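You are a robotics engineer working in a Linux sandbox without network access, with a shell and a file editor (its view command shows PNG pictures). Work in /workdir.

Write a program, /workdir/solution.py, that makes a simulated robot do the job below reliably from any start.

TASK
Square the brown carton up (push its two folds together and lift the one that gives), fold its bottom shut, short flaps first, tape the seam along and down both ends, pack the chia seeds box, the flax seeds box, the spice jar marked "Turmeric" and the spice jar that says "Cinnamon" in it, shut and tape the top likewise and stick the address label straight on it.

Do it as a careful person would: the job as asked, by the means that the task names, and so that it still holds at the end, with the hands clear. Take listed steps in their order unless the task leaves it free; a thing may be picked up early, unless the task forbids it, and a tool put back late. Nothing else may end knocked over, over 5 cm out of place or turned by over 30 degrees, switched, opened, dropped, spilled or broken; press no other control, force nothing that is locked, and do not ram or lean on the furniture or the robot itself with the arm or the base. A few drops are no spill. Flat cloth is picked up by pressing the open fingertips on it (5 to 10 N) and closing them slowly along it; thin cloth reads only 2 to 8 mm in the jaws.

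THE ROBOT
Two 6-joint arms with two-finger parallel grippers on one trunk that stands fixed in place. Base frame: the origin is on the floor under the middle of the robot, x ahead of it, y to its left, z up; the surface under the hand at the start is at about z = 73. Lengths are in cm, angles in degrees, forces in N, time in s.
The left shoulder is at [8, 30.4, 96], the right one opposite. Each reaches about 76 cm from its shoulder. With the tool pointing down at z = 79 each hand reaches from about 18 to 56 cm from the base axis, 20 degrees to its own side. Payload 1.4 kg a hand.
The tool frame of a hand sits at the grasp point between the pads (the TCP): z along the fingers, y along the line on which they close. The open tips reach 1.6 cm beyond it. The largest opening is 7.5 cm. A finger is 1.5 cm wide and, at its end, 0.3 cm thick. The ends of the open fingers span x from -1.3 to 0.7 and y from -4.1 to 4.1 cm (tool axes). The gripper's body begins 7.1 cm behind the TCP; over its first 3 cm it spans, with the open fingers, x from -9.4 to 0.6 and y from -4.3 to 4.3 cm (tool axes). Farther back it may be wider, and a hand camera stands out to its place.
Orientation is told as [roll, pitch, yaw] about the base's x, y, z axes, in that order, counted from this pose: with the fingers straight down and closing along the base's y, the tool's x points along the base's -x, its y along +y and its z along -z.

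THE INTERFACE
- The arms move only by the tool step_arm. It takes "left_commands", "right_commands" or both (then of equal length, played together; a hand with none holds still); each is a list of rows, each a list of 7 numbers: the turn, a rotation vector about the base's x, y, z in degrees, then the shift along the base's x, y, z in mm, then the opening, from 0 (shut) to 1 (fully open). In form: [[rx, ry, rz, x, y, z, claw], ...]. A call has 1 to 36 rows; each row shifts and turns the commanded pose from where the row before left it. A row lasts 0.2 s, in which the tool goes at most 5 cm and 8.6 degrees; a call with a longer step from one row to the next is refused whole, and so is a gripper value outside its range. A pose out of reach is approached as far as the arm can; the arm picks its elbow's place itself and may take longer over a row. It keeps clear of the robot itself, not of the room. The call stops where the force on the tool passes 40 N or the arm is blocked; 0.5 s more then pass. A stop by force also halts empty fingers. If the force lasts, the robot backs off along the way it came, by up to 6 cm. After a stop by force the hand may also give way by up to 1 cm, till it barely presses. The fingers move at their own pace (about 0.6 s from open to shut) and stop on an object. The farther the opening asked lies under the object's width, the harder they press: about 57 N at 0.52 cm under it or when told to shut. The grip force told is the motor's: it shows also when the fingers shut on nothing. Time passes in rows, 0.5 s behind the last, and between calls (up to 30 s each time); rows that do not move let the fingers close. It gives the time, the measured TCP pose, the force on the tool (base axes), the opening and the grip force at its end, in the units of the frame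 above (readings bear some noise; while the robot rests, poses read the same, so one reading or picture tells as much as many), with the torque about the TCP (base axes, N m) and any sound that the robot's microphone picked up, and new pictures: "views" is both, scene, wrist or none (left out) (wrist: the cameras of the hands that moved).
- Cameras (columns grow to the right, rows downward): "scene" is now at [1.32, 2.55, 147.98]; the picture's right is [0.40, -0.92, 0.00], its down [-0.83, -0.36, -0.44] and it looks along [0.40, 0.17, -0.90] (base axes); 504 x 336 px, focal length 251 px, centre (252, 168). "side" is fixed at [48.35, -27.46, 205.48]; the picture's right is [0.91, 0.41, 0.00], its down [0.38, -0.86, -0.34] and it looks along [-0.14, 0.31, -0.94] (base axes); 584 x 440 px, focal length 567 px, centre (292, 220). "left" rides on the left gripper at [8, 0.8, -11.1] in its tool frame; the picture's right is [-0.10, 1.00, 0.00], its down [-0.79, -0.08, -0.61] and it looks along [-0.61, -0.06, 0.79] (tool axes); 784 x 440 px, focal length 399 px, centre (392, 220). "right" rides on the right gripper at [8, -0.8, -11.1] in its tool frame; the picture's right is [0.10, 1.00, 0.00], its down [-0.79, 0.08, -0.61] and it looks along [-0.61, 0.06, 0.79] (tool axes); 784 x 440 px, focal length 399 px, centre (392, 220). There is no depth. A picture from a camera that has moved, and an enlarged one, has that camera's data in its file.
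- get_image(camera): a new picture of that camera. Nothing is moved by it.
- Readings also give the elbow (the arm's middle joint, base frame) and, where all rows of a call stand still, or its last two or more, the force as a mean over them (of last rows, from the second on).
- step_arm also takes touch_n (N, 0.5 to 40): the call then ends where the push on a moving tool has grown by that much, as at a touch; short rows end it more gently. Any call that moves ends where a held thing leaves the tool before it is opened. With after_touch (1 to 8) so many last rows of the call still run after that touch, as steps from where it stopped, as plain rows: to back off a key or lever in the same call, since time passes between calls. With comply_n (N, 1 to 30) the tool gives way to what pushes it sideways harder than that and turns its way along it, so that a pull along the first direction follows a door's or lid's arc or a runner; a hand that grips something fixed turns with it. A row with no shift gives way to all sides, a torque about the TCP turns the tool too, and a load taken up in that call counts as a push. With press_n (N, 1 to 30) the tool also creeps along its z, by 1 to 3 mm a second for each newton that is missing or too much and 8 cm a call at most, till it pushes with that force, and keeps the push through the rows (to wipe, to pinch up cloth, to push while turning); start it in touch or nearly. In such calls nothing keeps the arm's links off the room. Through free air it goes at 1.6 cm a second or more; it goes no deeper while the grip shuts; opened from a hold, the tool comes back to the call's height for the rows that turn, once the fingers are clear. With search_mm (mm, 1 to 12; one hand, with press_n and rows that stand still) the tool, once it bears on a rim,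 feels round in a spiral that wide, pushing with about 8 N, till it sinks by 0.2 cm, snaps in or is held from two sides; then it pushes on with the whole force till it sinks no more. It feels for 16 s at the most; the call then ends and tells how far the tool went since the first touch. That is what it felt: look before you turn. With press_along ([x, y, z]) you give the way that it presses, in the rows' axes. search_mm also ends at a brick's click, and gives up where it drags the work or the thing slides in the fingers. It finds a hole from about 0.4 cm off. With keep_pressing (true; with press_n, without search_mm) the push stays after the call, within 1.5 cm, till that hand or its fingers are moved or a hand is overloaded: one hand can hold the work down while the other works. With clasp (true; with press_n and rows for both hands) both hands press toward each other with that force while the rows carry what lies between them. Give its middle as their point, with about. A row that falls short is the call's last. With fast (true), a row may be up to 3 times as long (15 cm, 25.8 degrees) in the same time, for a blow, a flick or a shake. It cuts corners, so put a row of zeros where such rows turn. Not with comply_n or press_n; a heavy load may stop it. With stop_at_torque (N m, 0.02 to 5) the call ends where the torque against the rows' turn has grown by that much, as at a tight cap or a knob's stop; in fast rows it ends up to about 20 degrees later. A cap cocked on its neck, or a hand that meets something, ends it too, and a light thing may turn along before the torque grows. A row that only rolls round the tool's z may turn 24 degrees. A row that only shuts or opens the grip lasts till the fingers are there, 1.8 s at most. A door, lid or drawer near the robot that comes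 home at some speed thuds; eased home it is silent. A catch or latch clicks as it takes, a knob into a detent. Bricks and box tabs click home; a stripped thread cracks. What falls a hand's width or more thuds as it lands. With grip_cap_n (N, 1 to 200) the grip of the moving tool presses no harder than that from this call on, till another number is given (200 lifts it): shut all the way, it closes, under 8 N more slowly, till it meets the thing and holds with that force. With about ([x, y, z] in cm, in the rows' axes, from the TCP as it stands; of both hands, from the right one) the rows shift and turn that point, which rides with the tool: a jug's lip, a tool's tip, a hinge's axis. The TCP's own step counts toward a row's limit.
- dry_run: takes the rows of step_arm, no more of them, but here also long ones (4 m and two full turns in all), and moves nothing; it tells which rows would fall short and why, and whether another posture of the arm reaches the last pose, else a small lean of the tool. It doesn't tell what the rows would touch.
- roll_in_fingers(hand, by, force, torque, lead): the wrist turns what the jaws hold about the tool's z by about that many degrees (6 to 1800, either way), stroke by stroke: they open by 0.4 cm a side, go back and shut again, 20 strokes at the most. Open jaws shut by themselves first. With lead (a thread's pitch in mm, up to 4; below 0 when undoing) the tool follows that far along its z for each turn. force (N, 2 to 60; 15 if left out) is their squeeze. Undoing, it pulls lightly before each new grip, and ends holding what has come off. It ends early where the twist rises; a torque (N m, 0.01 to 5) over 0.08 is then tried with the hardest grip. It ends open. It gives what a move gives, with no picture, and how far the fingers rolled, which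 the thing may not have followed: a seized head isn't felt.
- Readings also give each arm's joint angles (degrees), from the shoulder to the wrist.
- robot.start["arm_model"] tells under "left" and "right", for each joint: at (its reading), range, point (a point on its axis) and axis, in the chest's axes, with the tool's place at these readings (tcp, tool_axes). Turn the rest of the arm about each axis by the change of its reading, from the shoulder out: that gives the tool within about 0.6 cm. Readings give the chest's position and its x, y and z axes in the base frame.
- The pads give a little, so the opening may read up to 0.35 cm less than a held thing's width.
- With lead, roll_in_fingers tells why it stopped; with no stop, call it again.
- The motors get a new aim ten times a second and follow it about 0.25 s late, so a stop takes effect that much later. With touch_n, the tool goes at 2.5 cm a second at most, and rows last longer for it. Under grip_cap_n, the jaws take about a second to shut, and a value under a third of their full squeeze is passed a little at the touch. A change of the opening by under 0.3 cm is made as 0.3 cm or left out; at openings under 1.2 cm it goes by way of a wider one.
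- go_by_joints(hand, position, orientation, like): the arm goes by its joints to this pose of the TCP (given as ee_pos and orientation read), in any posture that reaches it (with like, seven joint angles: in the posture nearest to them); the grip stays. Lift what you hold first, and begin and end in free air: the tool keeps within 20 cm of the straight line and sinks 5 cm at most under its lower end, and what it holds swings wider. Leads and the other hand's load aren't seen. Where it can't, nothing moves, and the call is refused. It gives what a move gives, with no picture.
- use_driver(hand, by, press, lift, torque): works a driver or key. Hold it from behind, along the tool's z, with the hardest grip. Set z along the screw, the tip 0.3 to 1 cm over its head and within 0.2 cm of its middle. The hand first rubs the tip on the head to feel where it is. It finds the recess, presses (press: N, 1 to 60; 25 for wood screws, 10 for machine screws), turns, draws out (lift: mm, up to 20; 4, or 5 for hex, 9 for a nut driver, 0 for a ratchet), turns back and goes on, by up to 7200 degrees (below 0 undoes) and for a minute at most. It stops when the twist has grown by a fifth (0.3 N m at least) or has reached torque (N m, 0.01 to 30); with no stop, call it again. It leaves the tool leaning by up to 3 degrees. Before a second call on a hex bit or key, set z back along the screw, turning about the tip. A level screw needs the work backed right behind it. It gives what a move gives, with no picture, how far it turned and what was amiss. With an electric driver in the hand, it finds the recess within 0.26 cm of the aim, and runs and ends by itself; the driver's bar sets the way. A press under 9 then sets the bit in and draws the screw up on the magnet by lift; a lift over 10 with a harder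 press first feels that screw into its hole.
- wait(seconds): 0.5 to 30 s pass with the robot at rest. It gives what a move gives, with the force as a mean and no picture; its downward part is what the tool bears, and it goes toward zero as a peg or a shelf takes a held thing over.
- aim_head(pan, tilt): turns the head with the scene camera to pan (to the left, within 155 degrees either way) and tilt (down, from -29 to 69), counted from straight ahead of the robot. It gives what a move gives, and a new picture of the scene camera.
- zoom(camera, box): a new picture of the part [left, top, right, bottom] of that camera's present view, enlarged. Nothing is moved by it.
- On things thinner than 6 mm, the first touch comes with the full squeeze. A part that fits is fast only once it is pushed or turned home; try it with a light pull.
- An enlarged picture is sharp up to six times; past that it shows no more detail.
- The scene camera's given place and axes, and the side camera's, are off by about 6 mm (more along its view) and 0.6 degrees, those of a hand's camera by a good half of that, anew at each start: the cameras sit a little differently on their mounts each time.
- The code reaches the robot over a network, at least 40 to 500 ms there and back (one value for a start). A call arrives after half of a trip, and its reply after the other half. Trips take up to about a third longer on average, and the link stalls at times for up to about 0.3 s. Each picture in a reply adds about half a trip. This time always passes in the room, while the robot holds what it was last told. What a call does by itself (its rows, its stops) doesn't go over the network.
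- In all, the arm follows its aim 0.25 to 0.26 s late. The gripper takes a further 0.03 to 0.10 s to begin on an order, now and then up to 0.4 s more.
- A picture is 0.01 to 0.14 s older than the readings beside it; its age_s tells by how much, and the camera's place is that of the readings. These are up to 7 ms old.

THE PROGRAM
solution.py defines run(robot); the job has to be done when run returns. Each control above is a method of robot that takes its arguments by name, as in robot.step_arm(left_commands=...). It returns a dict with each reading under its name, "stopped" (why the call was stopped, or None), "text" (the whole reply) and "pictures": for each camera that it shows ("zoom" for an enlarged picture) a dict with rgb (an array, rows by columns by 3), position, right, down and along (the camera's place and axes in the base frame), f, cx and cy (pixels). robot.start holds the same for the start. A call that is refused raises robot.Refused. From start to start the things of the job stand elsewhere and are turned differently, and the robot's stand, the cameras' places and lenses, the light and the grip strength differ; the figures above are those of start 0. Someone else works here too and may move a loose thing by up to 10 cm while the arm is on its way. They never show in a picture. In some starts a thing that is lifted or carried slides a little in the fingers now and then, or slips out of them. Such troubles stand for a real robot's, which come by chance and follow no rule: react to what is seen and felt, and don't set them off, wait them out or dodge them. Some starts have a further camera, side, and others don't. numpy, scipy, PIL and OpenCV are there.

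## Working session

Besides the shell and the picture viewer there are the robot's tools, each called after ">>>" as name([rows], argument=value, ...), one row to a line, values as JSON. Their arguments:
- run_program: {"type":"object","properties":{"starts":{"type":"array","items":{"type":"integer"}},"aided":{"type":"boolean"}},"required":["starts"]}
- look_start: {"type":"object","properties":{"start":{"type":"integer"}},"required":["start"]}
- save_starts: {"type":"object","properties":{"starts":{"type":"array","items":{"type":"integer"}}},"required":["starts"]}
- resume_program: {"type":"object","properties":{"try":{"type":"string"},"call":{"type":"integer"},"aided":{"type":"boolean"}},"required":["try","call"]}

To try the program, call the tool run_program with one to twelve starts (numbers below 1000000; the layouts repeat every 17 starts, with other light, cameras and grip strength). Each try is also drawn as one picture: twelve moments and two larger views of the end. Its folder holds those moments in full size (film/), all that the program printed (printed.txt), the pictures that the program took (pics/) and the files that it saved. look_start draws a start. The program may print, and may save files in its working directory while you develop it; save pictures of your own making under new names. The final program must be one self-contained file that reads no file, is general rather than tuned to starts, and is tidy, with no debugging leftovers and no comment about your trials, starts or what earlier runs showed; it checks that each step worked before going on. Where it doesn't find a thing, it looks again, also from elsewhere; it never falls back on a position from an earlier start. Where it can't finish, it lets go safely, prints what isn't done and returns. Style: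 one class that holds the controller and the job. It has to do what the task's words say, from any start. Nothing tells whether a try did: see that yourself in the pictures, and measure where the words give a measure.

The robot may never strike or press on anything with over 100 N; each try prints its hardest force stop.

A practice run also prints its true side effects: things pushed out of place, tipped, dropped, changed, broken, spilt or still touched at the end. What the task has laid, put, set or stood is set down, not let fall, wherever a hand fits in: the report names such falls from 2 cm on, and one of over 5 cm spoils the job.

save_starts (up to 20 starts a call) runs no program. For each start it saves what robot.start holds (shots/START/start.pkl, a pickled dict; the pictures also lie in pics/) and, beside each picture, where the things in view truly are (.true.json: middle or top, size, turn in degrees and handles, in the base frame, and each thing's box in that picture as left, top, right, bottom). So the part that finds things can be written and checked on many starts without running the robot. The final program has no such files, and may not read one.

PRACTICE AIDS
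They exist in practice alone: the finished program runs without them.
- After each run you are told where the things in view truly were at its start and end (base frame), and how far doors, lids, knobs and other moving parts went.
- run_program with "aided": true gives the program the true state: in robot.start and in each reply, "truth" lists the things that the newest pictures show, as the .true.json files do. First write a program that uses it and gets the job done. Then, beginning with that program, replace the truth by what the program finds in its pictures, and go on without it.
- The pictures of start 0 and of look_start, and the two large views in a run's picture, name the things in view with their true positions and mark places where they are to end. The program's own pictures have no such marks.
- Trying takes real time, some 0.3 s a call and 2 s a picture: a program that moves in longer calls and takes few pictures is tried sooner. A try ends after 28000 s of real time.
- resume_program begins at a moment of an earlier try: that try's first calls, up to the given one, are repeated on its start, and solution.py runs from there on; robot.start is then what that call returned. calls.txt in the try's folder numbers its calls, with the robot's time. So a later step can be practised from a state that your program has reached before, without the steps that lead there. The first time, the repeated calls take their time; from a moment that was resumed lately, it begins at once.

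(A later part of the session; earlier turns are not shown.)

```bash
cd /workdir && cat src/b_vision.py src/c_control.py
```

```text
# ---------------------------------------------------------------- fitting shapes to pictures

def tones(rgb):
    """Lightness, blueness and greenness; the last two hardly change with the strength of the light."""
    mix = np.array([[1 / 3, -1, -.5], [1 / 3, 0, 1], [1 / 3, 1, -.5]], np.float32)
    return np.log(rgb.astype(np.float32) + 8) @ mix


def edge_field(picture, blur):
    """How clearly an edge runs through each pixel, as a vector that points at twice the angle of its normal."""
    fields = picture.setdefault('fields', {})
    blur = max(.8, 2 ** (round(2 * math.log2(blur)) / 2))
    if blur not in fields:
        step = max(1, int(blur / 1.3))
        height, width = np.array(picture['rgb'].shape[:2]) // step
        image = tones(cv2.resize(picture['rgb'][:height * step, :width * step], (width, height),
                                 interpolation=cv2.INTER_AREA))
        image = cv2.GaussianBlur(image, (0, 0), blur / step) * np.float32((1, 2.5, 2))
        gx, gy = (cv2.Sobel(image, -1, *order) * math.hypot(blur, 1) / step / 3.2 for order in ((1, 0), (0, 1)))
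        tensor = np.stack([(gx * gx - gy * gy).sum(-1), 2 * (gx * gy).sum(-1), (gx * gx + gy * gy).sum(-1)], -1)
        tensor = cv2.GaussianBlur(tensor, (0, 0), .7)
        energy = tensor[..., 2]
        ridge = energy / (cv2.dilate(energy, np.ones((3, 3))) + 1e-9)
        fields[blur] = tensor[..., :2] * (ridge / (energy + .16**2))[..., None], step
    return fields[blur]


def box_edges(solid):
    points = corners(solid)
    return points[[(a, a | bit) for bit in (1, 2, 4) for a in range(8) if not a & bit], :]


def ring_edges(frame, centre, radius, count=24):
    angles = np.linspace(0, 360, count + 1)
    points = apply(frame, centre + radius * (1.004 * np.outer(cos(angles), X) + np.outer(sin(angles), Y)))
    return np.stack([points[:-1], points[1:]], 1)


def hidden(eye, points, solids, balls=None):
    """Which points lie behind boxes or balls."""
    result = np.zeros(len(points), bool)
    for frame, half in solids:
        start, way = (eye - frame[:3, 3]) @ frame[:3, :3], (points - eye) @ frame[:3, :3] + 1e-9
        ends = (np.array([-1, 1])[:, None, None] * np.maximum(half - .04, .001) - start) / way
        enter, leave = ends.min(0).max(-1), ends.max(0).min(-1)
        result |= (enter < leave) & (enter < .999) & (leave > 0)
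    if balls is not None:
        offsets = balls[0] - eye
        along = (unit(points - eye) @ offsets.T).clip(0, np.linalg.norm(points - eye, axis=1)[:, None])
        reached = eye + unit(points - eye)[:, None] * along[..., None]
        result |= (np.linalg.norm(reached - balls[0], axis=-1) < balls[1]).any(1)
    return result


def edge_points(picture, model, values, blur):
    """Points along the visible edges of a model, as a function of its values, and how well points fit those edges."""
    edges, solids = model(values)
    counts = np.ceil(np.linalg.norm(edges[:, 1] - edges[:, 0], axis=1) / max(.5, 1.5 * blur)).astype(int)
    which = np.repeat(np.arange(len(edges)), counts)
    share = np.concatenate([(np.arange(count) + .5) / count for count in counts])[:, None]
    points, direction = edges[which, 0] * (1 - share) + edges[which, 1] * share, unit(edges[which, 1] - edges[which, 0])
    depth = (points - picture['position']) @ picture['along']
    pixels = project(picture, points)
    tangent = (project(picture, points + .1 * direction) - pixels) * 10 * depth[:, None] / picture['f']
    seen = ((depth > 3) & (pixels > 2).all(1) & (pixels < np.array(picture['rgb'].shape[1::-1]) - 3).all(1)
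            & ~hidden(picture['position'], points, solids + picture.get('solids', []), picture.get('balls')))
    weights = np.linalg.norm(tangent[seen], axis=1).clip(0, 1)
    tangent = unit(tangent[seen])
    normal = np.stack([tangent[:, 1]**2 - tangent[:, 0]**2, -2 * tangent[:, 0] * tangent[:, 1]], -1)
    field, step = edge_field(picture, blur * picture['f'] / max(3, np.median(depth)))

    def points_at(other_values):
        lines = model(other_values)[0][which[seen]]
        return lines[:, 0] * (1 - share[seen]) + lines[:, 1] * share[seen]

    def score(moved_pixels):
        if not seen.any():
            return np.zeros(len(moved_pixels))
        return (sample(field, (moved_pixels + .5) / step - .5) * normal).sum(-1).clip(-.1, 1) @ weights

    return points_at, score, weights.sum()


def edge_scorer(picture, model, values, spread, blur):
    """A function that tells for many small changes of a model's values how well its edges fit, and its highest score."""
    points_at, score, weight = edge_points(picture, model, values, blur)
    pixels = project(picture, points_at(values))
    slopes = np.stack([project(picture, points_at(values + .02 * change)) - pixels for change in np.diag(spread)]) / .02
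    return lambda changes: score(pixels + np.tensordot(changes, slopes, 1)), weight


def scan(picture, model, values, offsets):
    """How well a model's edges fit when it is shifted by each of many offsets."""
    points_at, score, weight = edge_points(picture, model, values, .35)
    return score(project(picture, points_at(values).astype(np.float32) + offsets[:, None])) / (weight + 10)


def fit_model(pictures, model, guess, spread, blurs=(.7, .35, .18, .08), pull=.01):
    """Moves a model's values, each within about its spread, until its edges lie on those of the pictures.

    The model turns values into edges and the boxes that hide them. Returns the values and a score up to 1.
    """
    random = np.random.default_rng(0)
    guess, spread = np.array(guess, float), np.array(spread, float)
    values, reach, quality = guess, .8, 0
    for blur in blurs:
        scorers = [edge_scorer(picture, model, values, spread, blur) for picture in pictures]
        total = sum(weight for _, weight in scorers) + 10
        best, scatter = np.zeros(len(guess)), np.full(len(guess), reach)
        for count in (900, 300, 300, 200, 200, 200):
            trials = random.normal(size=(count, len(guess))) * scatter
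            alone = np.eye(len(guess))[random.integers(len(guess), size=count // 3)]
            trials[:count // 3] = alone * random.normal(size=alone.shape) * reach
            trials[0] = 0
            trials += best
            scores = sum(score(trials) for score, _ in scorers) / total
            order = np.argsort(pull * ((trials + (values - guess) / spread)**2).sum(1) - scores)[:12]
            best, quality = trials[order[0]], scores[order[0]]
            scatter = np.minimum(trials[order].std(0) + .1 * scatter, .8 * scatter)
        values, reach = values + best * spread, reach * .45
    return values, quality


def fit_best(pictures, model, guesses, spread, keep=3, blurs=(.7, .35, .18, .08)):
    """Fits from many guesses roughly, and from the best of those finely."""
    rough = sorted((fit_model(pictures, model, guess, spread, blurs[:2]) for guess in guesses), key=lambda f: -f[1])
    return max((fit_model(pictures, model, values, np.array(spread) / 3, blurs[1:]) for values, _ in rough[:keep]),
               key=lambda fit: fit[1])


def table_grid(low, high, pitch, height):
    return np.stack(np.meshgrid(np.arange(low[0], high[0], pitch), np.arange(low[1], high[1], pitch), height,
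                                indexing='ij'), -1)[:, :, 0]


def top_view(picture, points):
    """The tones that a picture shows at a grid of points; NaN where it does not show them."""
    depth = (points - picture['position']) @ picture['along']
    pixels = np.where(depth[..., None] > 1, project(picture, points), -9).clip(-9, 9999)
    size = (points[1, 0, 0] - points[0, 0, 0]) * picture['f'] / np.median(abs(depth))
    image = tones(sample(cv2.GaussianBlur(picture['rgb'], (0, 0), max(.3, .4 * size)), pixels))
    free = np.ones(picture['rgb'].shape[:2], np.float32)
    for centre, radius in zip(*picture.get('balls', ((), ()))):
        distance = (centre - picture['position']) @ picture['along']
        if distance > radius + 1:
            cv2.circle(free, project(picture, centre).astype(int).tolist(), int(radius * picture['f'] / distance), 0, -1)
    image[sample(free, pixels) < .99] = np.nan
    return image


def grain(image):
    """The fine pattern of a top view with its contrast evened out; 0 where nothing is known."""
    known = np.isfinite(image[..., 0]).astype(np.float32)
    light = np.nan_to_num(image[..., 0] + image[..., 1])
    fine, coarse = (cv2.GaussianBlur(light, (0, 0), s) / (cv2.GaussianBlur(known, (0, 0), s) + 1e-6) for s in (.9, 4.5))
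    return np.tanh((fine - coarse) / .05) * cv2.erode(known, np.ones((3, 3)))


def match_patches(pattern, reference, half, reach):
    """For patches of a pattern: their row and column, their shift in the reference, and how firmly it is fixed."""
    matches = []
    margin = half + reach
    for i, j in zip(*grid(*(range(margin, size - margin, half) for size in pattern.shape))):
        patch = pattern[i - half:i + half + 1, j - half:j + half + 1]
        window = reference[i - margin:i + margin + 1, j - margin:j + margin + 1]
        if (patch != 0).mean() < .6 or (window != 0).mean() < .6:
            continue
        fit = cv2.matchTemplate(window, patch, cv2.TM_CCOEFF_NORMED)
        u, v = np.unravel_index(fit.argmax(), fit.shape)
        if fit[u, v] > .35 and 0 < min(u, v) and max(u, v) < 2 * reach:
            peak = fit[u - 1:u + 2, v - 1:v + 2].astype(float)
            mixed = (peak[0, 2] + peak[2, 0] - peak[0, 0] - peak[2, 2]) / 4
            bend = np.array([[-np.diff(peak[:, 1], 2)[0], mixed], [mixed, -np.diff(peak[1], 2)[0]]])
            strengths, axes = np.linalg.eigh(bend)
            if strengths[0] > .002:
                rise = np.array([peak[2, 1] - peak[0, 1], peak[1, 2] - peak[1, 0]]) / 2
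                offset = np.array([u, v]) - reach + np.linalg.solve(bend, rise).clip(-1, 1)
                matches.append((i, j, offset, np.sqrt(np.minimum(strengths / .1, 1))[:, None] * axes.T))
    return matches


def best_places(evidence, points, size, count, against=2.5, yaws=range(0, 180, 5)):
    """Where (x, y, yaw) a rectangle covers more of the evidence than a band around it does."""
    pitch = points[1, 0, 0] - points[0, 0, 0]
    reach = int((np.hypot(*size) / 2 + against) / pitch) + 1
    u, v = np.mgrid[-reach:reach + 1, -reach:reach + 1] * pitch
    scores = []
    for yaw in yaws:
        beyond = np.maximum(abs(u * cos(yaw) + v * sin(yaw)) - size[0] / 2, abs(v * cos(yaw) - u * sin(yaw)) - size[1] / 2)
        inside, band = beyond < 0, (beyond >= 0) & (beyond < against)
        kernel = inside / inside.sum() - band / band.sum()
        scores.append(cv2.filter2D(np.nan_to_num(evidence).astype(np.float32), -1, kernel.astype(np.float32)))
    scores, places = np.array(scores), []
    for _ in range(count):
        k, i, j = np.unravel_index(scores.argmax(), scores.shape)
        places.append(np.array([*points[i, j, :2], yaws[k]]))
        scores[:, np.linalg.norm(points - points[i, j], axis=-1) < .8 * min(size)] = -9
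    return places


class CartonPacker:
    """Controls the two arms and does the job."""

    def __init__(self, robot):
        self.robot = robot
        self.reading = robot.start
        self.random = np.random.default_rng(0)
        self.heard = ''
        self.whim = 0  # how far choices may stray from the best, so that a second try differs from the first
        # What the calibration finds: the joints' offsets and give under load, and how bases and cameras sit.
        self.errors = {hand: np.zeros(10) for hand in SIDE}
        self.base_error = {hand: np.eye(4) for hand in SIDE}
        self.mount_error = {hand: np.eye(4) for hand in SIDE}
        self.head_error = np.eye(4)
        self.head = None
        # What each arm was last told: as the controller knows it, and as pose and wrench in the room.
        self.told = {hand: self.read_pose(hand) for hand in SIDE}
        self.aim = {hand: (self.hand_pose(hand), np.zeros(6)) for hand in SIDE}
        self.opening = {hand: self.reading[hand + '_gripper_width'] for hand in SIDE}
        self.load = {hand: None for hand in SIDE}
        # Obstacles by name, each a list of boxes.
        self.solids = {
            'table': [box(np.eye(4), (10, -120, 50), (150, 120, TABLE))],
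            'robot': [box(np.eye(4), (-30, -43, 80), (17.3, 43, 89.5)), box(np.eye(4), (-14, -5, 88), (0, 5, 145)),
                      box(np.eye(4), (-14, -11, 139), (7, 11, 160))],
            'room': [box(np.eye(4), (-30, 68, 50), (150, 120, 200)), box(np.eye(4), (80, -120, 50), (150, 120, 200))],
            'unknown': [box(np.eye(4), (10, -120, 50), (150, 120, 83)), box(np.eye(4), (62, -12, 50), (99, 60, 105))]}
        self.carton = None
        self.things = {}
        self.wood = None
        self.table_edge = None
        self.gun_home = None
        self.label_plan = None
        self.packed = {}

    # ------------------------------------------------------------ readings and kinematics

    def call(self, name, **arguments):
        reply = getattr(self.robot, name)(**arguments)
        if 'left_ee_pos' in reply:
            self.reading = reply
        self.heard += ''.join(line for line in reply['text'].splitlines() if line.startswith('heard'))
        return reply

    def read_pose(self, hand):
        rotation = Rotation.from_euler('xyz', self.reading[hand + '_orientation'], degrees=True).as_matrix()
        return pose(rotation @ DOWN, self.reading[hand + '_ee_pos'])

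    @staticmethod
    def joint_error(hand, angles, errors):
        return errors[:6] + np.r_[0, errors[6:10], 0] * own_weight(hand, angles)

    def hand_angles(self, hand):
        angles = inverse(hand, self.read_pose(hand))[0]
        return angles + self.joint_error(hand, angles, self.errors[hand])

    def pose_at(self, hand, angles):
        return self.base_error[hand] @ forward(hand, angles)[0]

    def hand_pose(self, hand):
        """Where the hand truly is."""
        return self.pose_at(hand, self.hand_angles(hand))

    def fingertip(self, hand):
        return apply(self.hand_pose(hand), TIP * Z)

    def width(self, hand):
        return self.reading[hand + '_gripper_width']

    def solve(self, hand, frames):
        """True joint angles for poses, and their margin to the limits and to full stretch in degrees."""
        angles, slack = inverse(hand, np.linalg.inv(self.base_error[hand]) @ frames)
        read = angles - self.errors[hand][:6]
        margin = np.minimum(read - LOWER - (0, 0, 0, 0, 6, 0), UPPER - (0, 0, 0, 0, 6, 0) - read).min(-1)
        return angles, np.minimum(margin, 8 * slack)

    def aimed_angles(self, hand):
        return self.solve(hand, self.aim[hand][0])[0]

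    # ------------------------------------------------------------ keeping clear

    def balls(self, hand, angles=None, opening=None):
        angles = self.aimed_angles(hand) if angles is None else angles
        opening = self.opening[hand] if opening is None else opening
        load = self.load[hand]['balls'] if self.load[hand] else np.zeros((0, 4))
        centres, radii = arm_balls(hand, angles, opening, load)
        return apply(self.base_error[hand], centres), radii

    def obstacles(self, without=()):
        solids = dict(self.solids)
        if self.carton and 'carton' not in without:
            solids.update({name: [panel] for name, panel in carton_panels(self.carton).items()})
            solids['packed'] = [goods_solid(name in JARS, self.carton['frame'] @ place) for name, place in self.packed.items()]
        return [solid for name, group in solids.items() if name not in without for solid in group]

    def clearance(self, hand, angles, obstacles, opening=None, tips=0, other=None):
        """The room around an arm in each posture; so many balls from each fingertip up do not count.

        other holds the other arm's balls, as it stands if left out; () leaves that arm out.
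        """
        centres, radii = self.balls(hand, angles, opening)
        centres, radii = centres[..., 2 * tips:, :], radii[2 * tips:]
        room = np.full(centres.shape[:-2], 9.)
        flat = centres.reshape(-1, 3)
        low, high = flat.min(0) - 9, flat.max(0) + 9
        for solid in obstacles:
            extent = corners(solid).reshape(-1, 3)
            if (extent.max(0) > low).all() and (extent.min(0) < high).all():
                room = np.minimum(room, (box_distance(centres[..., :-2, :], solid) - radii[:-2]).min(-1))
        other = self.along(OTHER[hand], self.aim[OTHER[hand]][0]) if other is None else other
        own = (centres[..., -4:, :], radii[-4:] - .5)
        pairs = [(centres[..., :-13, :], radii[:-13], *own)] + ([(centres, widened(radii), *other)] if other else [])
        for mine, my_radii, theirs, their_radii in pairs:
            square = ((mine**2).sum(-1)[..., :, None] + (theirs**2).sum(-1)[..., None, :]
                      - 2 * mine @ np.swapaxes(theirs, -1, -2))
            gaps = np.sqrt(np.maximum(square, 0)) - my_radii[:, None] - their_radii
            room = np.minimum(room, gaps.min((-1, -2)) - .5)
        return room

    def rate(self, hand, candidates, obstacles, **options):
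        """How comfortably the arm passes each row of poses: below 0 it cannot, 1 is ample."""
        angles, margin = self.solve(hand, candidates)
        jump = abs(np.diff(angles, axis=1)).max((1, 2), initial=0)
        rating = np.minimum(np.minimum((margin.min(1) - 1) / 8, (100 - jump) / 20), 1.)
        hopeful = np.flatnonzero(rating > -.5)
        for part in np.array_split(hopeful, len(hopeful) * candidates.shape[1] // 1500 + 1):
            if len(part):
                room = self.clearance(hand, angles[part], obstacles, **options).min(1)
                rating[part] = np.minimum(rating[part], room / 1.2)
        return rating

    def best(self, what, rating, cost=0):
        """The index of the best of the rated ways to do something."""
        if rating.max() <= -.15:
            raise Trouble('found no way to ' + what)
        merit = rating - cost + self.whim * self.random.uniform(size=len(rating))
        return int(np.argmax(np.where(rating > min(.2, rating.max() - .05), merit, -np.inf)))

    def best_plan(self, what, plans):
        return plans[self.best(what, *np.array([(plan['rating'], plan['cost']) for plan in plans]).T)]

    def choose(self, what, hand, candidates, obstacles, cost=0, **options):
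        return candidates[self.best(what, self.rate(hand, candidates, obstacles, **options), cost)]

    def along(self, hand, frames, opening=None):
        """An arm's balls at each of some poses."""
        centres, radii = self.balls(hand, self.solve(hand, frames)[0], opening)
        return centres, widened(radii)

    def plan(self, hand, start, goal, obstacles):
        """Joint angles at the corners of a free way (two trees of postures grown towards each other)."""
        weights = np.array([.7, .7, .6, .4, .35, .25])
        ends = np.array([start, goal])
        end_room = self.clearance(hand, ends, obstacles) - .25

        def free(a, b):
            steps = int(np.linalg.norm((b - a) * weights) / 1.2) + 2
            way = a + (b - a) * np.linspace(0, 1, steps)[:, None]
            from_ends = np.linalg.norm((way[:, None] - ends) * weights, axis=-1)
            needed = np.minimum((end_room + .12 * np.maximum(from_ends - 2, 0)).min(1), 2.5)
            return (self.clearance(hand, way, obstacles) >= needed).all()

        way = [start, goal] if free(start, goal) else None
        trees = [[[start]], [[goal]]]
        low, high = LOWER + self.errors[hand][:6] + 8, UPPER + self.errors[hand][:6] - 8
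        for attempt in range(1500):
            if way:
                break
            grown, met = trees[attempt % 2], trees[1 - attempt % 2]
            spread = self.random.uniform(8, 50)
            wish = start + (goal - start) * self.random.uniform() + self.random.normal(0, spread, 6) + (0, -10, 0, 0, 0, 0)
            wish = np.clip(wish, low + (0, 0, 15, 0, 8, 0), high - (0, 0, 0, 0, 8, 0))
            branch = min(grown, key=lambda b: np.linalg.norm((b[-1] - wish) * weights))
            wish = branch[-1] + (wish - branch[-1]) * min(1, 35 / np.linalg.norm((wish - branch[-1]) * weights))
            if free(branch[-1], wish):
                grown.append(branch + [wish])
                for twig in sorted(met, key=lambda b: np.linalg.norm((b[-1] - wish) * weights))[:2]:
                    if free(wish, twig[-1]):
                        way = (grown[-1] + twig[::-1])[::-1 if attempt % 2 else 1]
                        break
        if not way:
            raise Trouble(f'found no free way for the {hand} arm')
        for _ in range(12 if len(way) > 2 else 0):
            a, b = np.sort(self.random.uniform(-.5, len(way) - .5, 2)).clip(0, len(way) - 1)
            first, last = (way[int(t)] + (way[math.ceil(t)] - way[int(t)]) * (t % 1) for t in (a, b))
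            if math.ceil(b) - int(a) > 1 and free(first, last):
                way = way[:math.ceil(a)] + [first, last] + way[int(b) + 1:]
        return way

    # ------------------------------------------------------------ moving

    def follow(self, ways, step=2., hold=1, openings=None, **options):
        """Leads hands through waypoints, each a pose or (pose, wrench that the hand exerts about its TCP).

        The joints are soft, so a wrench is made by aiming each joint as far beyond its place as it will give.
        """
        traces = {hand: [self.aim[hand]] for hand in ways}
        for waypoints in zip(*ways.values()):
            legs, count = {}, 1
            for hand, waypoint in zip(ways, waypoints):
                first, pushed = traces[hand][-1]
                last, push = waypoint if isinstance(waypoint, tuple) else (waypoint, np.zeros(6))
                turned, moved = between(first, last), last[:3, 3] - first[:3, 3]
                legs[hand] = first, pushed, turned, moved, push - pushed
                effort = np.linalg.norm((push - pushed) * (1, 1, 1, .05, .05, .05))
                count = max(count, math.ceil(np.linalg.norm(moved) / step + effort / 2.5 - 1e-6),
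                            math.ceil(np.linalg.norm(turned) / min(7, 3 + 2 * step) + effort / 5 - 1e-6))
            for hand, (first, pushed, turned, moved, more) in legs.items():
                traces[hand] += [(pose(spin(turned * t) @ first[:3, :3], first[:3, 3] + moved * t), pushed + more * t)
                                 for t in np.arange(1, count + 1) / count]
        self.opening.update(openings or {})
        targets = {hand: self.commands(hand, trace[1:] + trace[-1:] * hold) for hand, trace in traces.items()}
        reply = self.send(targets, options)
        self.aim.update({hand: trace[-1] for hand, trace in traces.items()})
        return reply

    def commands(self, hand, trace):
        """The poses to tell the controller so that the hand takes the poses and exerts the wrenches."""
        frames, wrenches = np.array([t[0] for t in trace]), np.array([t[1] for t in trace])
        angles, margin = self.solve(hand, frames)
        if margin.min() < -10:
            raise Trouble(f'the {hand} arm cannot reach that far')
        if self.load[hand]:
            lift = self.load[hand]['weight'] * Z
            wrenches[:, :3] += lift
            wrenches[:, 3:] += np.cross(frames[:, :3, :3] @ self.load[hand]['centre'], lift)
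        angles = angles + joint_torques(hand, angles, wrenches) / STIFFNESS \
            - self.joint_error(hand, angles, self.errors[hand])
        return forward(hand, np.clip(angles, LOWER + (.5, .5, 16, .5, 2, .5), UPPER - (.5, .5, .5, .5, 2, .5)))[0]

    def send(self, targets, options):
        """Turns the poses into rows and plays them."""
        moves = {}
        for hand, frames in targets.items():
            before = np.concatenate([self.told[hand][None], frames[:-1]])
            moves[hand] = np.hstack([between(before, frames), 10 * (frames - before)[:, :3, 3]])
        splits = np.max([np.maximum(np.linalg.norm(move[:, :3], axis=1) / 8.4, np.linalg.norm(move[:, 3:], axis=1) / 49)
                         for move in moves.values()], 0).astype(int) + 1
        rows = {hand: [[*row, min(1., self.opening[hand] / FULL_OPENING)]
                       for row in np.repeat(move / splits[:, None], splits, 0).round(5).tolist()]
                for hand, move in moves.items()}
        total = int(splits.sum())
        for part in np.array_split(np.arange(total), math.ceil(total / 36)):
            reply = self.call('step_arm', **{hand + '_commands': rows[hand][part[0]:part[-1] + 1] for hand in rows},
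                              **options)
            if reply['stopped'] or 'out of reach' in reply['text']:
                for hand in rows:
                    self.stay(hand)
                raise Trouble('an arm was stopped: ' + str(reply['stopped'] or 'out of reach'))
        self.told.update({hand: frames[-1] for hand, frames in targets.items()})
        return reply

    def stay(self, hand):
        """Tells a stopped arm to stay where it is, so that its aim is known again."""
        self.told[hand], self.aim[hand] = self.read_pose(hand), (self.hand_pose(hand), np.zeros(6))
        with contextlib.suppress(self.robot.Refused):
            self.call('go_by_joints', hand=hand, position=self.reading[hand + '_ee_pos'],
                      orientation=self.reading[hand + '_orientation'], like=self.reading[hand + '_joint angles'])

    def move(self, hand, *waypoints, opening=None, **options):
        return self.follow({hand: waypoints}, openings=None if opening is None else {hand: opening}, **options)

    def grip(self, hand, opening, hold=3, **options):
        return self.move(hand, self.aim[hand], opening=opening, hold=hold, **options)

    def steer(self, hand, frames, step=1.):
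        """Leads a hand through poses, the first in free air, and makes up at each for its lag. Returns that correction."""
        correction = np.eye(4)
        for frame, limit in zip(frames, itertools.chain([3], itertools.repeat(1.4))):
            self.move(hand, frame @ correction, step=step, hold=2)
            lag = np.linalg.inv(self.hand_pose(hand)) @ frame
            self.note('steer', frame[:3, :3] @ lag[:3, 3], between(self.hand_pose(hand), frame))
            if np.linalg.norm(apply(lag, TIP * Z) - TIP * Z) > limit:
                raise Trouble(f'something is in the way of the {hand} hand')
            correction = correction @ lag
        return correction

    def travel(self, hand, goal, opening=None, without=(), **options):
        """Takes a hand to a pose round all that is in its way."""
        if opening is not None and abs(opening - self.opening[hand]) > .05:
            self.grip(hand, opening, hold=1)
        angles = self.solve(hand, goal)[0]
        way = self.plan(hand, self.aimed_angles(hand), angles, self.obstacles(without))
        frames = []
        for a, b in zip(way, way[1:]):
            fine = self.pose_at(hand, a + (b - a) * np.linspace(0, 1, 12)[:, None])
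            count = max(np.linalg.norm(np.diff(fine[:, :3, 3], axis=0), axis=1).sum() / 3.4,
                        np.linalg.norm(between(fine[:-1], fine[1:]), axis=1).sum() / 6, abs(b - a).max() / 7)
            if count > .01:
                speeds = np.r_[.5, np.ones(math.ceil(count) - 1), .5]
                frames += list(self.pose_at(hand, a + (b - a) * (np.cumsum(speeds) / speeds.sum())[:, None]))
        return self.move(hand, *frames, goal, step=4.5, **options)

    def park(self, *hands):
        for hand in hands or SIDE:
            goal = standing(20, 55 * SIDE[hand], 60 * SIDE[hand], 100) @ pose(DOWN)
            if not np.allclose(goal, self.aim[hand][0], atol=.01):
                self.travel(hand, goal, hold=0)
```

```bash
cd /workdir && cat src/d_capture.py src/e_calibrate.py src/f_survey.py
```

```text
    def photo(self, points, scale=3):
        """An enlarged picture of the head camera that shows the points, put together from tiles of equal exposure."""
        size = np.array(self.head['rgb'].shape[1::-1])
        tile, overlap = size // scale, 3
        pixels = project(self.head, points)
        low, high = np.clip(pixels.min(0), 0, size), np.clip(pixels.max(0), 0, size)
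        counts = np.maximum(np.ceil((high - low - overlap) / (tile - overlap)), 1).astype(int)
        extent = np.minimum(counts * (tile - overlap) + overlap, size)
        origin = np.clip((low + high - extent) / 2, 0, size - extent).astype(int)
        image = np.full((*(extent[::-1] * scale), 3), np.nan, np.float32)
        for index in itertools.product(*map(range, counts)):
            corner = np.minimum(index * (tile - overlap), extent - tile)
            part = self.call('zoom', camera='scene', box=np.r_[origin + corner, origin + corner + tile].tolist())
            part = cv2.resize(part['pictures']['zoom']['rgb'], tuple(tile * scale)).astype(np.float32)
            (left, top), (right, bottom) = corner * scale, (corner + tile) * scale
            window = image[top:bottom, left:right]
            shared = (window.max(-1) < 245) & (part.max(-1) < 245)
            window[:] = part * window[shared].sum(0) / part[shared].sum(0) if shared.sum() > 50 else part
        image *= min(1.6, 235 / np.percentile(image, 99.5))
        picture = dict(self.head, rgb=image.clip(0, 255).astype(np.uint8), f=self.head['f'] * scale,
                       cx=(self.head['cx'] - origin[0]) * scale, cy=(self.head['cy'] - origin[1]) * scale)
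        return seen_from(picture, camera_pose(picture) @ self.head_error)

    def overview(self):
        return self.photo(corners(box(np.eye(4), (17, -78, TABLE), (72, 58, TABLE + 4))))

    def hand_picture(self, hand):
        """A picture from a hand's camera that knows where it was truly taken and what hides things in it."""
        picture = self.call('get_image', camera=hand)['pictures'][hand]
        frame = self.hand_pose(hand)
        centres, radii = hand_balls(self.width(hand))
        eye = frame @ self.mount_error[hand] @ np.linalg.inv(self.read_pose(hand)) @ camera_pose(picture)
        return dict(seen_from(picture, eye), balls=(apply(frame, centres[:30]), radii[:30] + .25))

    def tour(self, hand, target, count):
        """Takes a hand through many different postures in which its camera sees the table around a point, pausing in each."""
        n = 6000
        along = unit(self.random.uniform((-.1, -1.2, -1), (1.3, 1.2, -1), (n, 3)))
        tips = target + self.random.uniform((-20, -16, 14), (8, 16, 27), (n, 3))
        frames = tool(along, self.random.normal(size=(n, 3)) * (1, 1, 0), tips)
        eye, gaze = apply(frames, (8, 0, -11)), frames[:, :3, :3] @ unit((-.45, 0, .9))
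        spot = eye + gaze * ((TABLE - eye[:, 2]) / np.minimum(gaze[:, 2], -.1))[:, None]
        frames = frames[(gaze[:, 2] < -.68) & (np.linalg.norm(spot - target, axis=1) < 10) & (eye[:, 2] > 94)]
        angles, margin = self.solve(hand, frames)
        angles = angles[(margin > 8) & (angles[:, 1] > -35) & (angles[:, 2] < 145)]
        angles = angles[self.clearance(hand, angles, self.obstacles()) > 3.5]
        if not len(angles):
            raise Trouble(f'found no place from which the {hand} hand can look')
        chosen = [0]
        while len(chosen) < count:
            apart = np.linalg.norm((angles[:, None] - angles[chosen]) * (1, 1, 1, 1, 1, .5), axis=-1)
            chosen.append(int(apart.min(1).argmax()))
        while chosen:
            nearest = min(chosen, key=lambda k: abs(angles[k] - self.aimed_angles(hand)).max())
            chosen.remove(nearest)
            self.travel(hand, self.pose_at(hand, angles[nearest]), FULL_OPENING, hold=2)
            yield
        self.park(hand)

    def hand_views(self, hand, target):
        return [dict(self.call('get_image', camera=hand)['pictures'][hand], hand=hand, read=self.read_pose(hand))
                for _ in self.tour(hand, target, 8)]

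    def search(self, find, picture, target):
        """Finds a thing in the head's picture or, failing that, in pictures that a hand takes around a point."""
        try:
            return find(picture)
        except Trouble as error:
            trouble, wood = error, self.wood
        hand = 'left' if target[1] > -18 else 'right'
        for _ in () if self.load[hand] else self.tour(hand, target, 6):
            with contextlib.suppress(Trouble):
                picture = self.hand_picture(hand)
                self.take_tone_of_wood(picture)
                find(picture)
                trouble = None
                break
        self.wood = wood
        self.park(hand)
        if trouble:
            raise trouble


    def touch_table(self, hand):
        """The joint angles read while the shut fingertips rest on the table, at two bare spots."""
        spots = np.column_stack(grid(np.arange(max(self.table_edge + 3, 28), 58, 1.), np.arange(-40, 5, 1.), [TABLE]))
        room = np.min([box_distance(spots, solid) for solid in self.obstacles(['table', 'robot', 'room'])], 0)
        spots, touches = spots[room > 1.5], []
        for wish in (30, -18 + 8 * SIDE[hand]), (50, -18 + 8 * SIDE[hand]):
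            near = spots[np.linalg.norm(spots[:, :2] - wish, axis=1).argsort()[:120:4]]
            index, roll, lean = grid(np.arange(len(near)), np.arange(0, 360, 45), [0, 20, 35])
            out = unit(near[index] * (1, 1, 0) - (6, 30 * SIDE[hand], 0))
            grips = tool(out * sin(lean)[:, None] - np.outer(cos(lean), Z), out, near[index]) @ turn(Z, roll)
            above, down = self.choose('touch the table', hand, shift([4 * Z, 0 * Z]) @ grips[:, None], self.obstacles(['table']),
                                      index / 30 + lean / 30, opening=0, tips=4)
            self.travel(hand, above, 0, hold=0)
            self.move(hand, shift(Z) @ down, pushing(shift(-.4 * Z) @ down, -2 * Z), step=.6, hold=2)
            self.note('touch', self.fingertip(hand))
            touches.append((hand, inverse(hand, self.read_pose(hand))[0]))
            self.move(hand, above, hold=0)
        self.park(hand)
        return touches

    def calibrate(self, reference, views, touches=()):
        """Finds the errors of the head camera and of both arms from the table's pattern in all their pictures."""
        per_arm = [1, 1.5, 1.5, 3, 2, 5, .08, .12, .4, .3, 1.2, .6, .5, .6, 1, 0, .45, .45, .45, .35, .35, .35]
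        spread = np.array([.7, .7, 1.2, .6, .6, .6] + 2 * per_arm)
        angles = {hand: inverse(hand, np.array([view['read'] for view in views if view['hand'] == hand]))[0]
                  for hand in SIDE}
        mounts = np.array([np.linalg.inv(view['read']) @ camera_pose(view) for view in views])

        def slip(values, about):
            return shift(values[:3] + about) @ pose(spin(values[3:6])) @ shift(-np.array(about))

        def unpack(values):
            values = values * spread
            return slip(values, (0, 0, 0)), {
                hand: (part[:10], slip(part[10:], (6, 30 * SIDE[hand], 92)), slip(part[16:], (8, 0, -11)))
                for hand, part in zip(SIDE, values[6:].reshape(2, -1))}

        def cameras(values):
            head_error, arms = unpack(values)
            hands = [base @ forward(hand, angles[hand] + self.joint_error(hand, angles[hand], errors))[0] @ mount
                     for hand, (errors, base, mount) in arms.items()]
            return seen_from(reference, camera_pose(reference) @ head_error), np.concatenate(hands) @ mounts

        def lowest_point(values, hand, read):
            errors, base, _ = unpack(values)[1][hand]
            frame = base @ forward(hand, read + self.joint_error(hand, read, errors))[0]
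            return corners(box(frame, (-.7, -.3, 0), (.6, .3, TIP)))[:, 2].min() - TABLE

        def misfit(values, tolerance):
            head, eyes = cameras(values)
            way = (eyes[which, :3, :3] @ directions[..., None])[..., 0]
            spots = eyes[which, :3, 3] + way * ((heights - eyes[which, 2, 3]) / way[:, 2])[:, None]
            apart = (firmness @ (spots - on_level(head, targets, heights))[:, :2, None])[..., 0] / pitch
            return np.r_[(apart / (1 + (apart**2).sum(1, keepdims=True) / tolerance**2)**.38).ravel(), values * 1.5,
                         [60 * lowest_point(values, *touch) for touch in touches]]

        values = np.zeros(len(spread))
        for pitch, half, reach in ((.35, 17, 20), (.25, 16, 9), (.14, 18, 6), (.11, 20, 4)):
            head, eyes = cameras(values)
            points = table_grid((12, -62), (82, 26), pitch, TABLE)
            for panel in carton_panels(self.carton).values():
                over = box_distance(points * (1, 1, 0) + panel[0][2, 3] * Z, panel) < .4
                points[over, 2] = np.maximum(points[over, 2], panel[0][2, 3] + BOARD / 2)
            image = top_view(head, points)
            if pitch < .2:
                raised = abs(self.paleness(image) - .1) > .55
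                image[cv2.dilate(raised.astype(np.uint8), np.ones((7, 7))) > 0] = np.nan
            pattern, found = grain(image), []
            for k, view in enumerate(views):
                centres, radii = hand_balls(FULL_OPENING)
                picture = dict(seen_from(view, eyes[k]),
                               balls=(apply(eyes[k] @ np.linalg.inv(mounts[k]), centres), radii * 1.2 + .6))
                image = top_view(picture, points)
                image[np.linalg.norm(points - picture['position'], axis=-1) > 50] = np.nan
                found += [(k, (points[i, j] - eyes[k, :3, 3]) @ eyes[k, :3, :3], points[i, j, 2],
                           project(head, points[i, j] + np.r_[offset * pitch, 0]), firm)
                          for i, j, offset, firm in match_patches(grain(image), pattern, half, reach)]
            if len(found) < 60:
                raise Trouble('the hand cameras show too little of the table')
            which, directions, heights, targets, firmness = map(np.array, zip(*found))
            for tolerance in (8, 2) if reach > 15 else (1,):
                values = least_squares(misfit, values, args=(tolerance,), ftol=1e-4, max_nfev=25).x
        left_over = np.linalg.norm(misfit(values, 99)[:2 * len(which)].reshape(-1, 2), axis=1) * pitch
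        if any(np.median(left_over[(which < len(angles['left'])) == left]) > .15 for left in (True, False)):
            raise Trouble('the pictures of head and hands do not agree')
        self.note('cal', np.median(left_over), values[:6] * spread[:6], np.array([lowest_point(values, *touch) for touch in touches]))
        self.head_error, arms = unpack(values)
        for hand in SIDE:
            self.errors[hand], self.base_error[hand], self.mount_error[hand] = arms[hand]
            self.aim[hand] = self.hand_pose(hand), np.zeros(6)

    def paleness(self, image):
        """0 for the table's wood, about .35 for the carton and 1 for the trays."""
        return (image[..., 1] - self.wood[1]) / .57

    # ------------------------------------------------------------ finding things

    def take_tone_of_wood(self, picture):
        image = top_view(picture, table_grid((24, -70), (72, 45), .5, TABLE))
        self.wood = np.nanmedian(image[abs(image[..., 1] - np.nanpercentile(image[..., 1], 30)) < .06], 0)

    def find_furniture(self, picture):
        """The trays, the table's near edge and the card that stands behind the goods."""
        points = table_grid((16, -80), (80, 60), .5, TABLE + .3)
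        image = top_view(picture, points)
        paleness = self.paleness(image)
        bare = (abs(paleness[:, abs(points[0, :, 1] + 18) < 12] - .1) < .4).mean(1) > .6
        self.table_edge = points[np.flatnonzero(~bare[:50]).max(initial=0) + 1, 0, 0]
        on_table = np.isfinite(paleness) & (points[..., 0] > self.table_edge)
        places = best_places(np.where(on_table, (abs(paleness - .1) > .45) - .5, -.3), points, TRAY_SIZE, 6, 1.5)
        fits = [fit_model([picture], tray_model, place, (1.5, 1.5, 4)) for place in places if 25 < place[0] < 64]
        self.solids['trays'] = []
        for side in (1, -1):
            values, quality = max((fit for fit in fits if side * (fit[0][1] + 18) > 0), key=lambda f: f[1], default=(0, 0))
            if quality < .25:
                raise Trouble('did not find the trays')
            self.solids['trays'] += tray_model(values)[1]
        off_trays = np.min([box_distance(points, tray) for tray in self.solids['trays']], 0) > 1
        bright = (paleness > .7) & (image[..., 0] > self.wood[0] - .1) & off_trays & (abs(points[..., 1] - 12) < 18)
        bright = cv2.morphologyEx((bright & (points[..., 0] > 50)).astype(np.uint8), cv2.MORPH_OPEN, np.ones((3, 3)))
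        foot = points[bright.argmax(0), np.arange(bright.shape[1])][bright.any(0)]
        self.solids['card'] = []
        if len(foot) > 20:
            half = len(foot) // 2
            steps = foot[half:2 * half] - foot[:half]
            slope = np.median(steps[:, 0] / steps[:, 1])
            frame = standing(np.median(foot[:, 0] - slope * foot[:, 1]), 0, -math.degrees(math.atan(slope)))
            self.solids['card'] = [box(frame, (-.5, foot[0, 1] - 3, 0), (25, 50, 30))]

    def find_flat_carton(self, picture):
        self.take_tone_of_wood(picture)
        points = table_grid((18, -60), (76, 20), .4, TABLE + .8)
        paleness = self.paleness(top_view(picture, points))
        evidence = np.where(paleness > .65, -.1, paleness.clip(-.2, .4))
        guesses = [(x - WIDTH / 2 * cos(yaw - half_turn), y - WIDTH / 2 * sin(yaw - half_turn), yaw - half_turn)
                   for x, y, yaw in best_places(evidence, points, (LENGTH + WIDTH, HEIGHT + 2 * FLAP), 2)
                   for half_turn in (0, 180)]
        values, quality = fit_best([picture], lambda v: outline(carton_panels(lying_carton(*v, 2)).values()), guesses,
                                   (1, 1, 4), keep=2)
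        if quality < .2:
            raise Trouble('did not find the carton')
        self.carton = lying_carton(*values, 2)

    def find_gun(self, picture):
        points = table_grid((18, -80), (76, -20), .4, GUN_LEVEL)
        orange = (self.paleness(top_view(picture, points)) < -.6).astype(np.float32)
        (x, y, _), = best_places(orange, points, (11, 11), 1, yaws=[0])
        guesses = [(*(x, y) - apply(turn(Z, yaw), ROLL)[:2], yaw) for yaw in range(-60, 61, 12)]
        values, quality = fit_best([picture], lying_gun_model, guesses, (1.5, 1.5, 5))
        if quality < .35:
            raise Trouble('did not find the tape gun')
        self.things['tape gun'] = values
        self.solids['tape gun'] = gun_solids(standing(*values, GUN_LEVEL))

    def floor_at(self, x, y):
        """The level on which things stand at these places."""
        points = np.stack(np.broadcast_arrays(x, y, TRAY_FLOOR), -1)
        return np.where(box_distance(points.reshape(-1, 3), self.solids['trays'][0]) < 0, TRAY_FLOOR, TABLE).reshape(np.shape(x))

    def place_of(self, name):
        """A frame in the middle of a thing's foot."""
        x, y, yaw = self.things[name]
        return standing(x, y, yaw, self.floor_at(x, y))

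    def model_of(self, name, near):
        floor = self.floor_at(*near[:2])
        return lambda values: THINGS[name][2](values, floor)

    def note_thing(self, name, values):
        self.things[name] = values
        self.solids[name] = (self.model_of(name, values)(values)[1] if name == 'label'
                             else [goods_solid(name in JARS, self.place_of(name))])

    def find_thing(self, name, picture):
        """Looks for one of the goods, or for the label, on and around their tray."""
        level, tone, model, yaws = THINGS[name]
        tray = self.solids['trays'][0]
        middle = tray[0][:2, 3]
        points = table_grid(middle - 28, middle + 28, .5, level)
        off_tray = box_distance(points * (1, 1, 0) + TABLE * Z, tray)
        image = cv2.GaussianBlur(top_view(picture, points), (0, 0), 1.4)
        image -= np.median(image[(off_tray < .1) & (abs(self.paleness(image) - 1) < .3)], 0)
        points, image = points[off_tray < 6], image[off_tray < 6]
        washed_out = np.outer([1, .8, .6], tone)[:, None]
        likeness = -.5 * np.nan_to_num(np.linalg.norm((image - washed_out) * (.4, 1, 2), axis=-1).min(0), nan=1)
        others = [solid for other in (*THINGS, 'card') if other != name for solid in self.solids.get(other, [])]
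        for solid in others:
            likeness[box_distance(points - Z, solid) < 1] = -1
        points, likeness = points[likeness > -.3], likeness[likeness > -.3]
        if not len(points):
            raise Trouble('did not find the ' + name)
        scores = np.array([scan(picture, model, np.r_[middle, yaw], points - (*middle, level)) for yaw in yaws]) + likeness
        found = []
        for _ in range(4):
            k, i = np.unravel_index(scores.argmax(), scores.shape)
            scores[abs(wrap(np.subtract(yaws, yaws[k]), len(yaws) * 15))[:, None] + 20 * np.linalg.norm(points - points[i], axis=1) < 45] = -9
            values, quality = fit_model([dict(picture, solids=others)], self.model_of(name, points[i]),
                                        (*points[i, :2], yaws[k]), (.6, .6, 8), (.3, .15, .08))
            found.append((quality + likeness[i], values))
        quality, values = max(found, key=lambda fit: fit[0])
        if quality < .1:
            raise Trouble('did not find the ' + name)
        self.note_thing(name, values)

    def survey(self):
        """Looks the table over, calibrates cameras and arms, and finds everything."""
        self.head = self.call('aim_head', pan=-5, tilt=63)['pictures']['scene']
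        self.park()
        reference = self.overview()
        self.search(self.find_flat_carton, reference, WORK_SPOT)
        views = self.hand_views('left', WORK_SPOT) + self.hand_views('right', WORK_SPOT)
        self.calibrate(reference, views)
        self.find_all(seen_from(reference, camera_pose(reference) @ self.head_error))
        self.solids['unknown'] = []
        self.calibrate(reference, views, self.touch_table('left') + self.touch_table('right'))
        self.find_all(self.overview())

    def find_all(self, picture):
        self.search(self.find_flat_carton, picture, WORK_SPOT)
        self.find_furniture(picture)
        self.search(self.find_gun, picture, self.solids['trays'][1][0][:3, 3])
        self.find_things(THINGS, picture)

    def find_things(self, names, picture):
        for name in names:
            self.search(lambda view: self.find_thing(name, view), picture, self.solids['trays'][0][0][:3, 3])

    def look(self, points, scale=3):
        """A picture of the points from the head that knows what hides them."""
        balls = [self.balls(hand, self.hand_angles(hand), self.width(hand)) for hand in SIDE]
        return dict(self.photo(points, scale), balls=tuple(np.concatenate(part) for part in zip(*balls)))

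    def clear_view(self, points):
        """Takes the arms out of the head's sight of the points."""
        for hand in SIDE:
            centres, radii = self.balls(hand)
            if hidden(self.head['position'], points, [], (centres, radii + 1.5)).any():
                self.park(hand)

    def measure_carton(self, reach=2., turned=4., skew=3., flaps=0., picture=None):
        """Corrects the carton's pose, skew and upper flaps, which may be off by so much. Returns how well they fit."""
        carton = self.carton
        points = np.concatenate([corners(panel) for panel in carton_panels(carton).values()])
        middle = points.mean(0)
        if not picture:
            self.clear_view(points)
            picture = self.look(middle + (points - middle) * (1.1 + reach / 15))
        picture['solids'] = [solid for name in (*THINGS, 'tape gun') for solid in self.solids[name]]

        def changed(values):
            return dict(carton, frame=shift((*values[:2], 0)) @ turn(Z, values[2], middle) @ carton['frame'],
                        skew=carton['skew'] + values[3], upper=carton['upper'] + values[4:])

        def model(values):
            return outline(carton_panels(changed(values)).values())

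        steps = np.arange(-2 * reach, 2 * reach + .1, .6)
        offsets = np.column_stack(grid(steps, steps, [0]))
        guesses = []
        for yaw in np.linspace(-2, 2, 2 * int(turned / 2) + 1) * turned:
            scores = scan(picture, model, np.r_[0, 0, yaw, np.zeros(5)], offsets)
            guesses.append((scores.max(), np.r_[offsets[scores.argmax(), :2], yaw, np.zeros(5)]))
        guesses = [guess for _, guess in sorted(guesses, key=lambda guess: -guess[0])[:3]] + [np.zeros(8)]
        spread = np.r_[.8, .8, 3, skew, np.broadcast_to(flaps, 4)] + .01
        values, quality = fit_best([picture], model, guesses, spread, keep=2)
        self.carton = changed(values)
        return quality

    def find_carton(self, *postures):
        """Searches far and wide for the carton in any of some states. Returns how well the best one fits."""
        self.park()
        picture = self.photo(corners(box(np.eye(4), (18, -46, TABLE), (70, 16, TABLE + 20))))
        places, guesses, fits = table_grid((24, -38), (62, 8), .65, 0).reshape(-1, 3), [], []
        for carton in postures:
            middle = np.mean([frame[:3, 3] for frame in wall_frames(carton)], 0)
            offsets = places - middle * (1, 1, 0)
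            for yaw in np.arange(-84, 91, 6):
                frame = turn(Z, yaw, middle) @ carton['frame']
                scores = scan(picture, lambda _: outline(carton_panels(dict(carton, frame=frame)).values()), None, offsets)
                guesses.append((scores.max() - abs(yaw) / 5000, dict(carton, frame=shift(offsets[scores.argmax()]) @ frame)))
        for _, self.carton in sorted(guesses, key=lambda guess: -guess[0])[:4]:
            fits.append((self.measure_carton(.6, 2, flaps=12 * (self.carton['upper'] < 89), picture=picture), self.carton))
        quality, self.carton = max(fits, key=lambda fit: fit[0])
        return quality

    def check_carton(self, *others, **spreads):
        """Measures the carton. If it is not as expected it is searched for, also in other states."""
        expected = self.carton
        quality = self.measure_carton(**spreads)
        if quality < .24:
            measured = self.carton
            if self.find_carton(expected, *others) < quality + .02:
                self.carton = measured

    def check_flaps(self):
        """Measures the standing carton, at whichever stage of closing its upper flaps are."""
        expected, fits = self.carton, []
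        picture = self.look(corners(slab(carton_top(expected) @ shift(-17 * Z), (30, 26), 24)))
        for upper in expected['upper'], (0, 0, 0, 0), (0, 60, 0, 60), (0, 88, 0, 88), (0, 88, 42, 88), (42, 88, 42, 88), (90,) * 4:
            self.carton = dict(expected, upper=np.array(upper, float))
            fits.append((self.measure_carton(flaps=12, picture=picture), self.carton))
        fits.sort(key=lambda fit: -fit[0])
        self.carton = fits[0][1]
        self.note('flaps', *[(round(q, 2), c['upper'].round()) for q, c in fits[:3]])
        if fits[0][0] < .24:
            self.carton = expected
            self.check_carton(*(dict(expected, upper=carton['upper']) for _, carton in fits[:2]), flaps=12)

    def confirm(self, name, solids, model):
        """Makes sure, with the hands already near, that a thing has not been moved since it was measured."""
        picture = self.look(np.concatenate([corners(solid) for solid in solids]))
        picture['balls'] = picture['balls'][0], picture['balls'][1] + .3
        picture['solids'] = [solid for other in (*THINGS, 'tape gun') if other != name for solid in self.solids[other]]
        _, quality = fit_model([picture], lambda v: model(shift((*v, 0))), (0, 0), (.3, .3), (.18, .08))
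        seen = edge_points(picture, model, np.eye(4), .08)[2]
        self.note('confirm', name, quality * (seen + 10) / (seen + 1e-9), int(seen))
        if seen > 60 and quality < .12 * seen / (seen + 10):
            raise Trouble(f'the {name} is no longer where it was')

    def confirm_carton(self):
        def model(change):
            return outline(carton_panels(dict(self.carton, frame=change @ self.carton['frame'])).values())

        self.confirm('carton', model(np.eye(4))[1], model)
```

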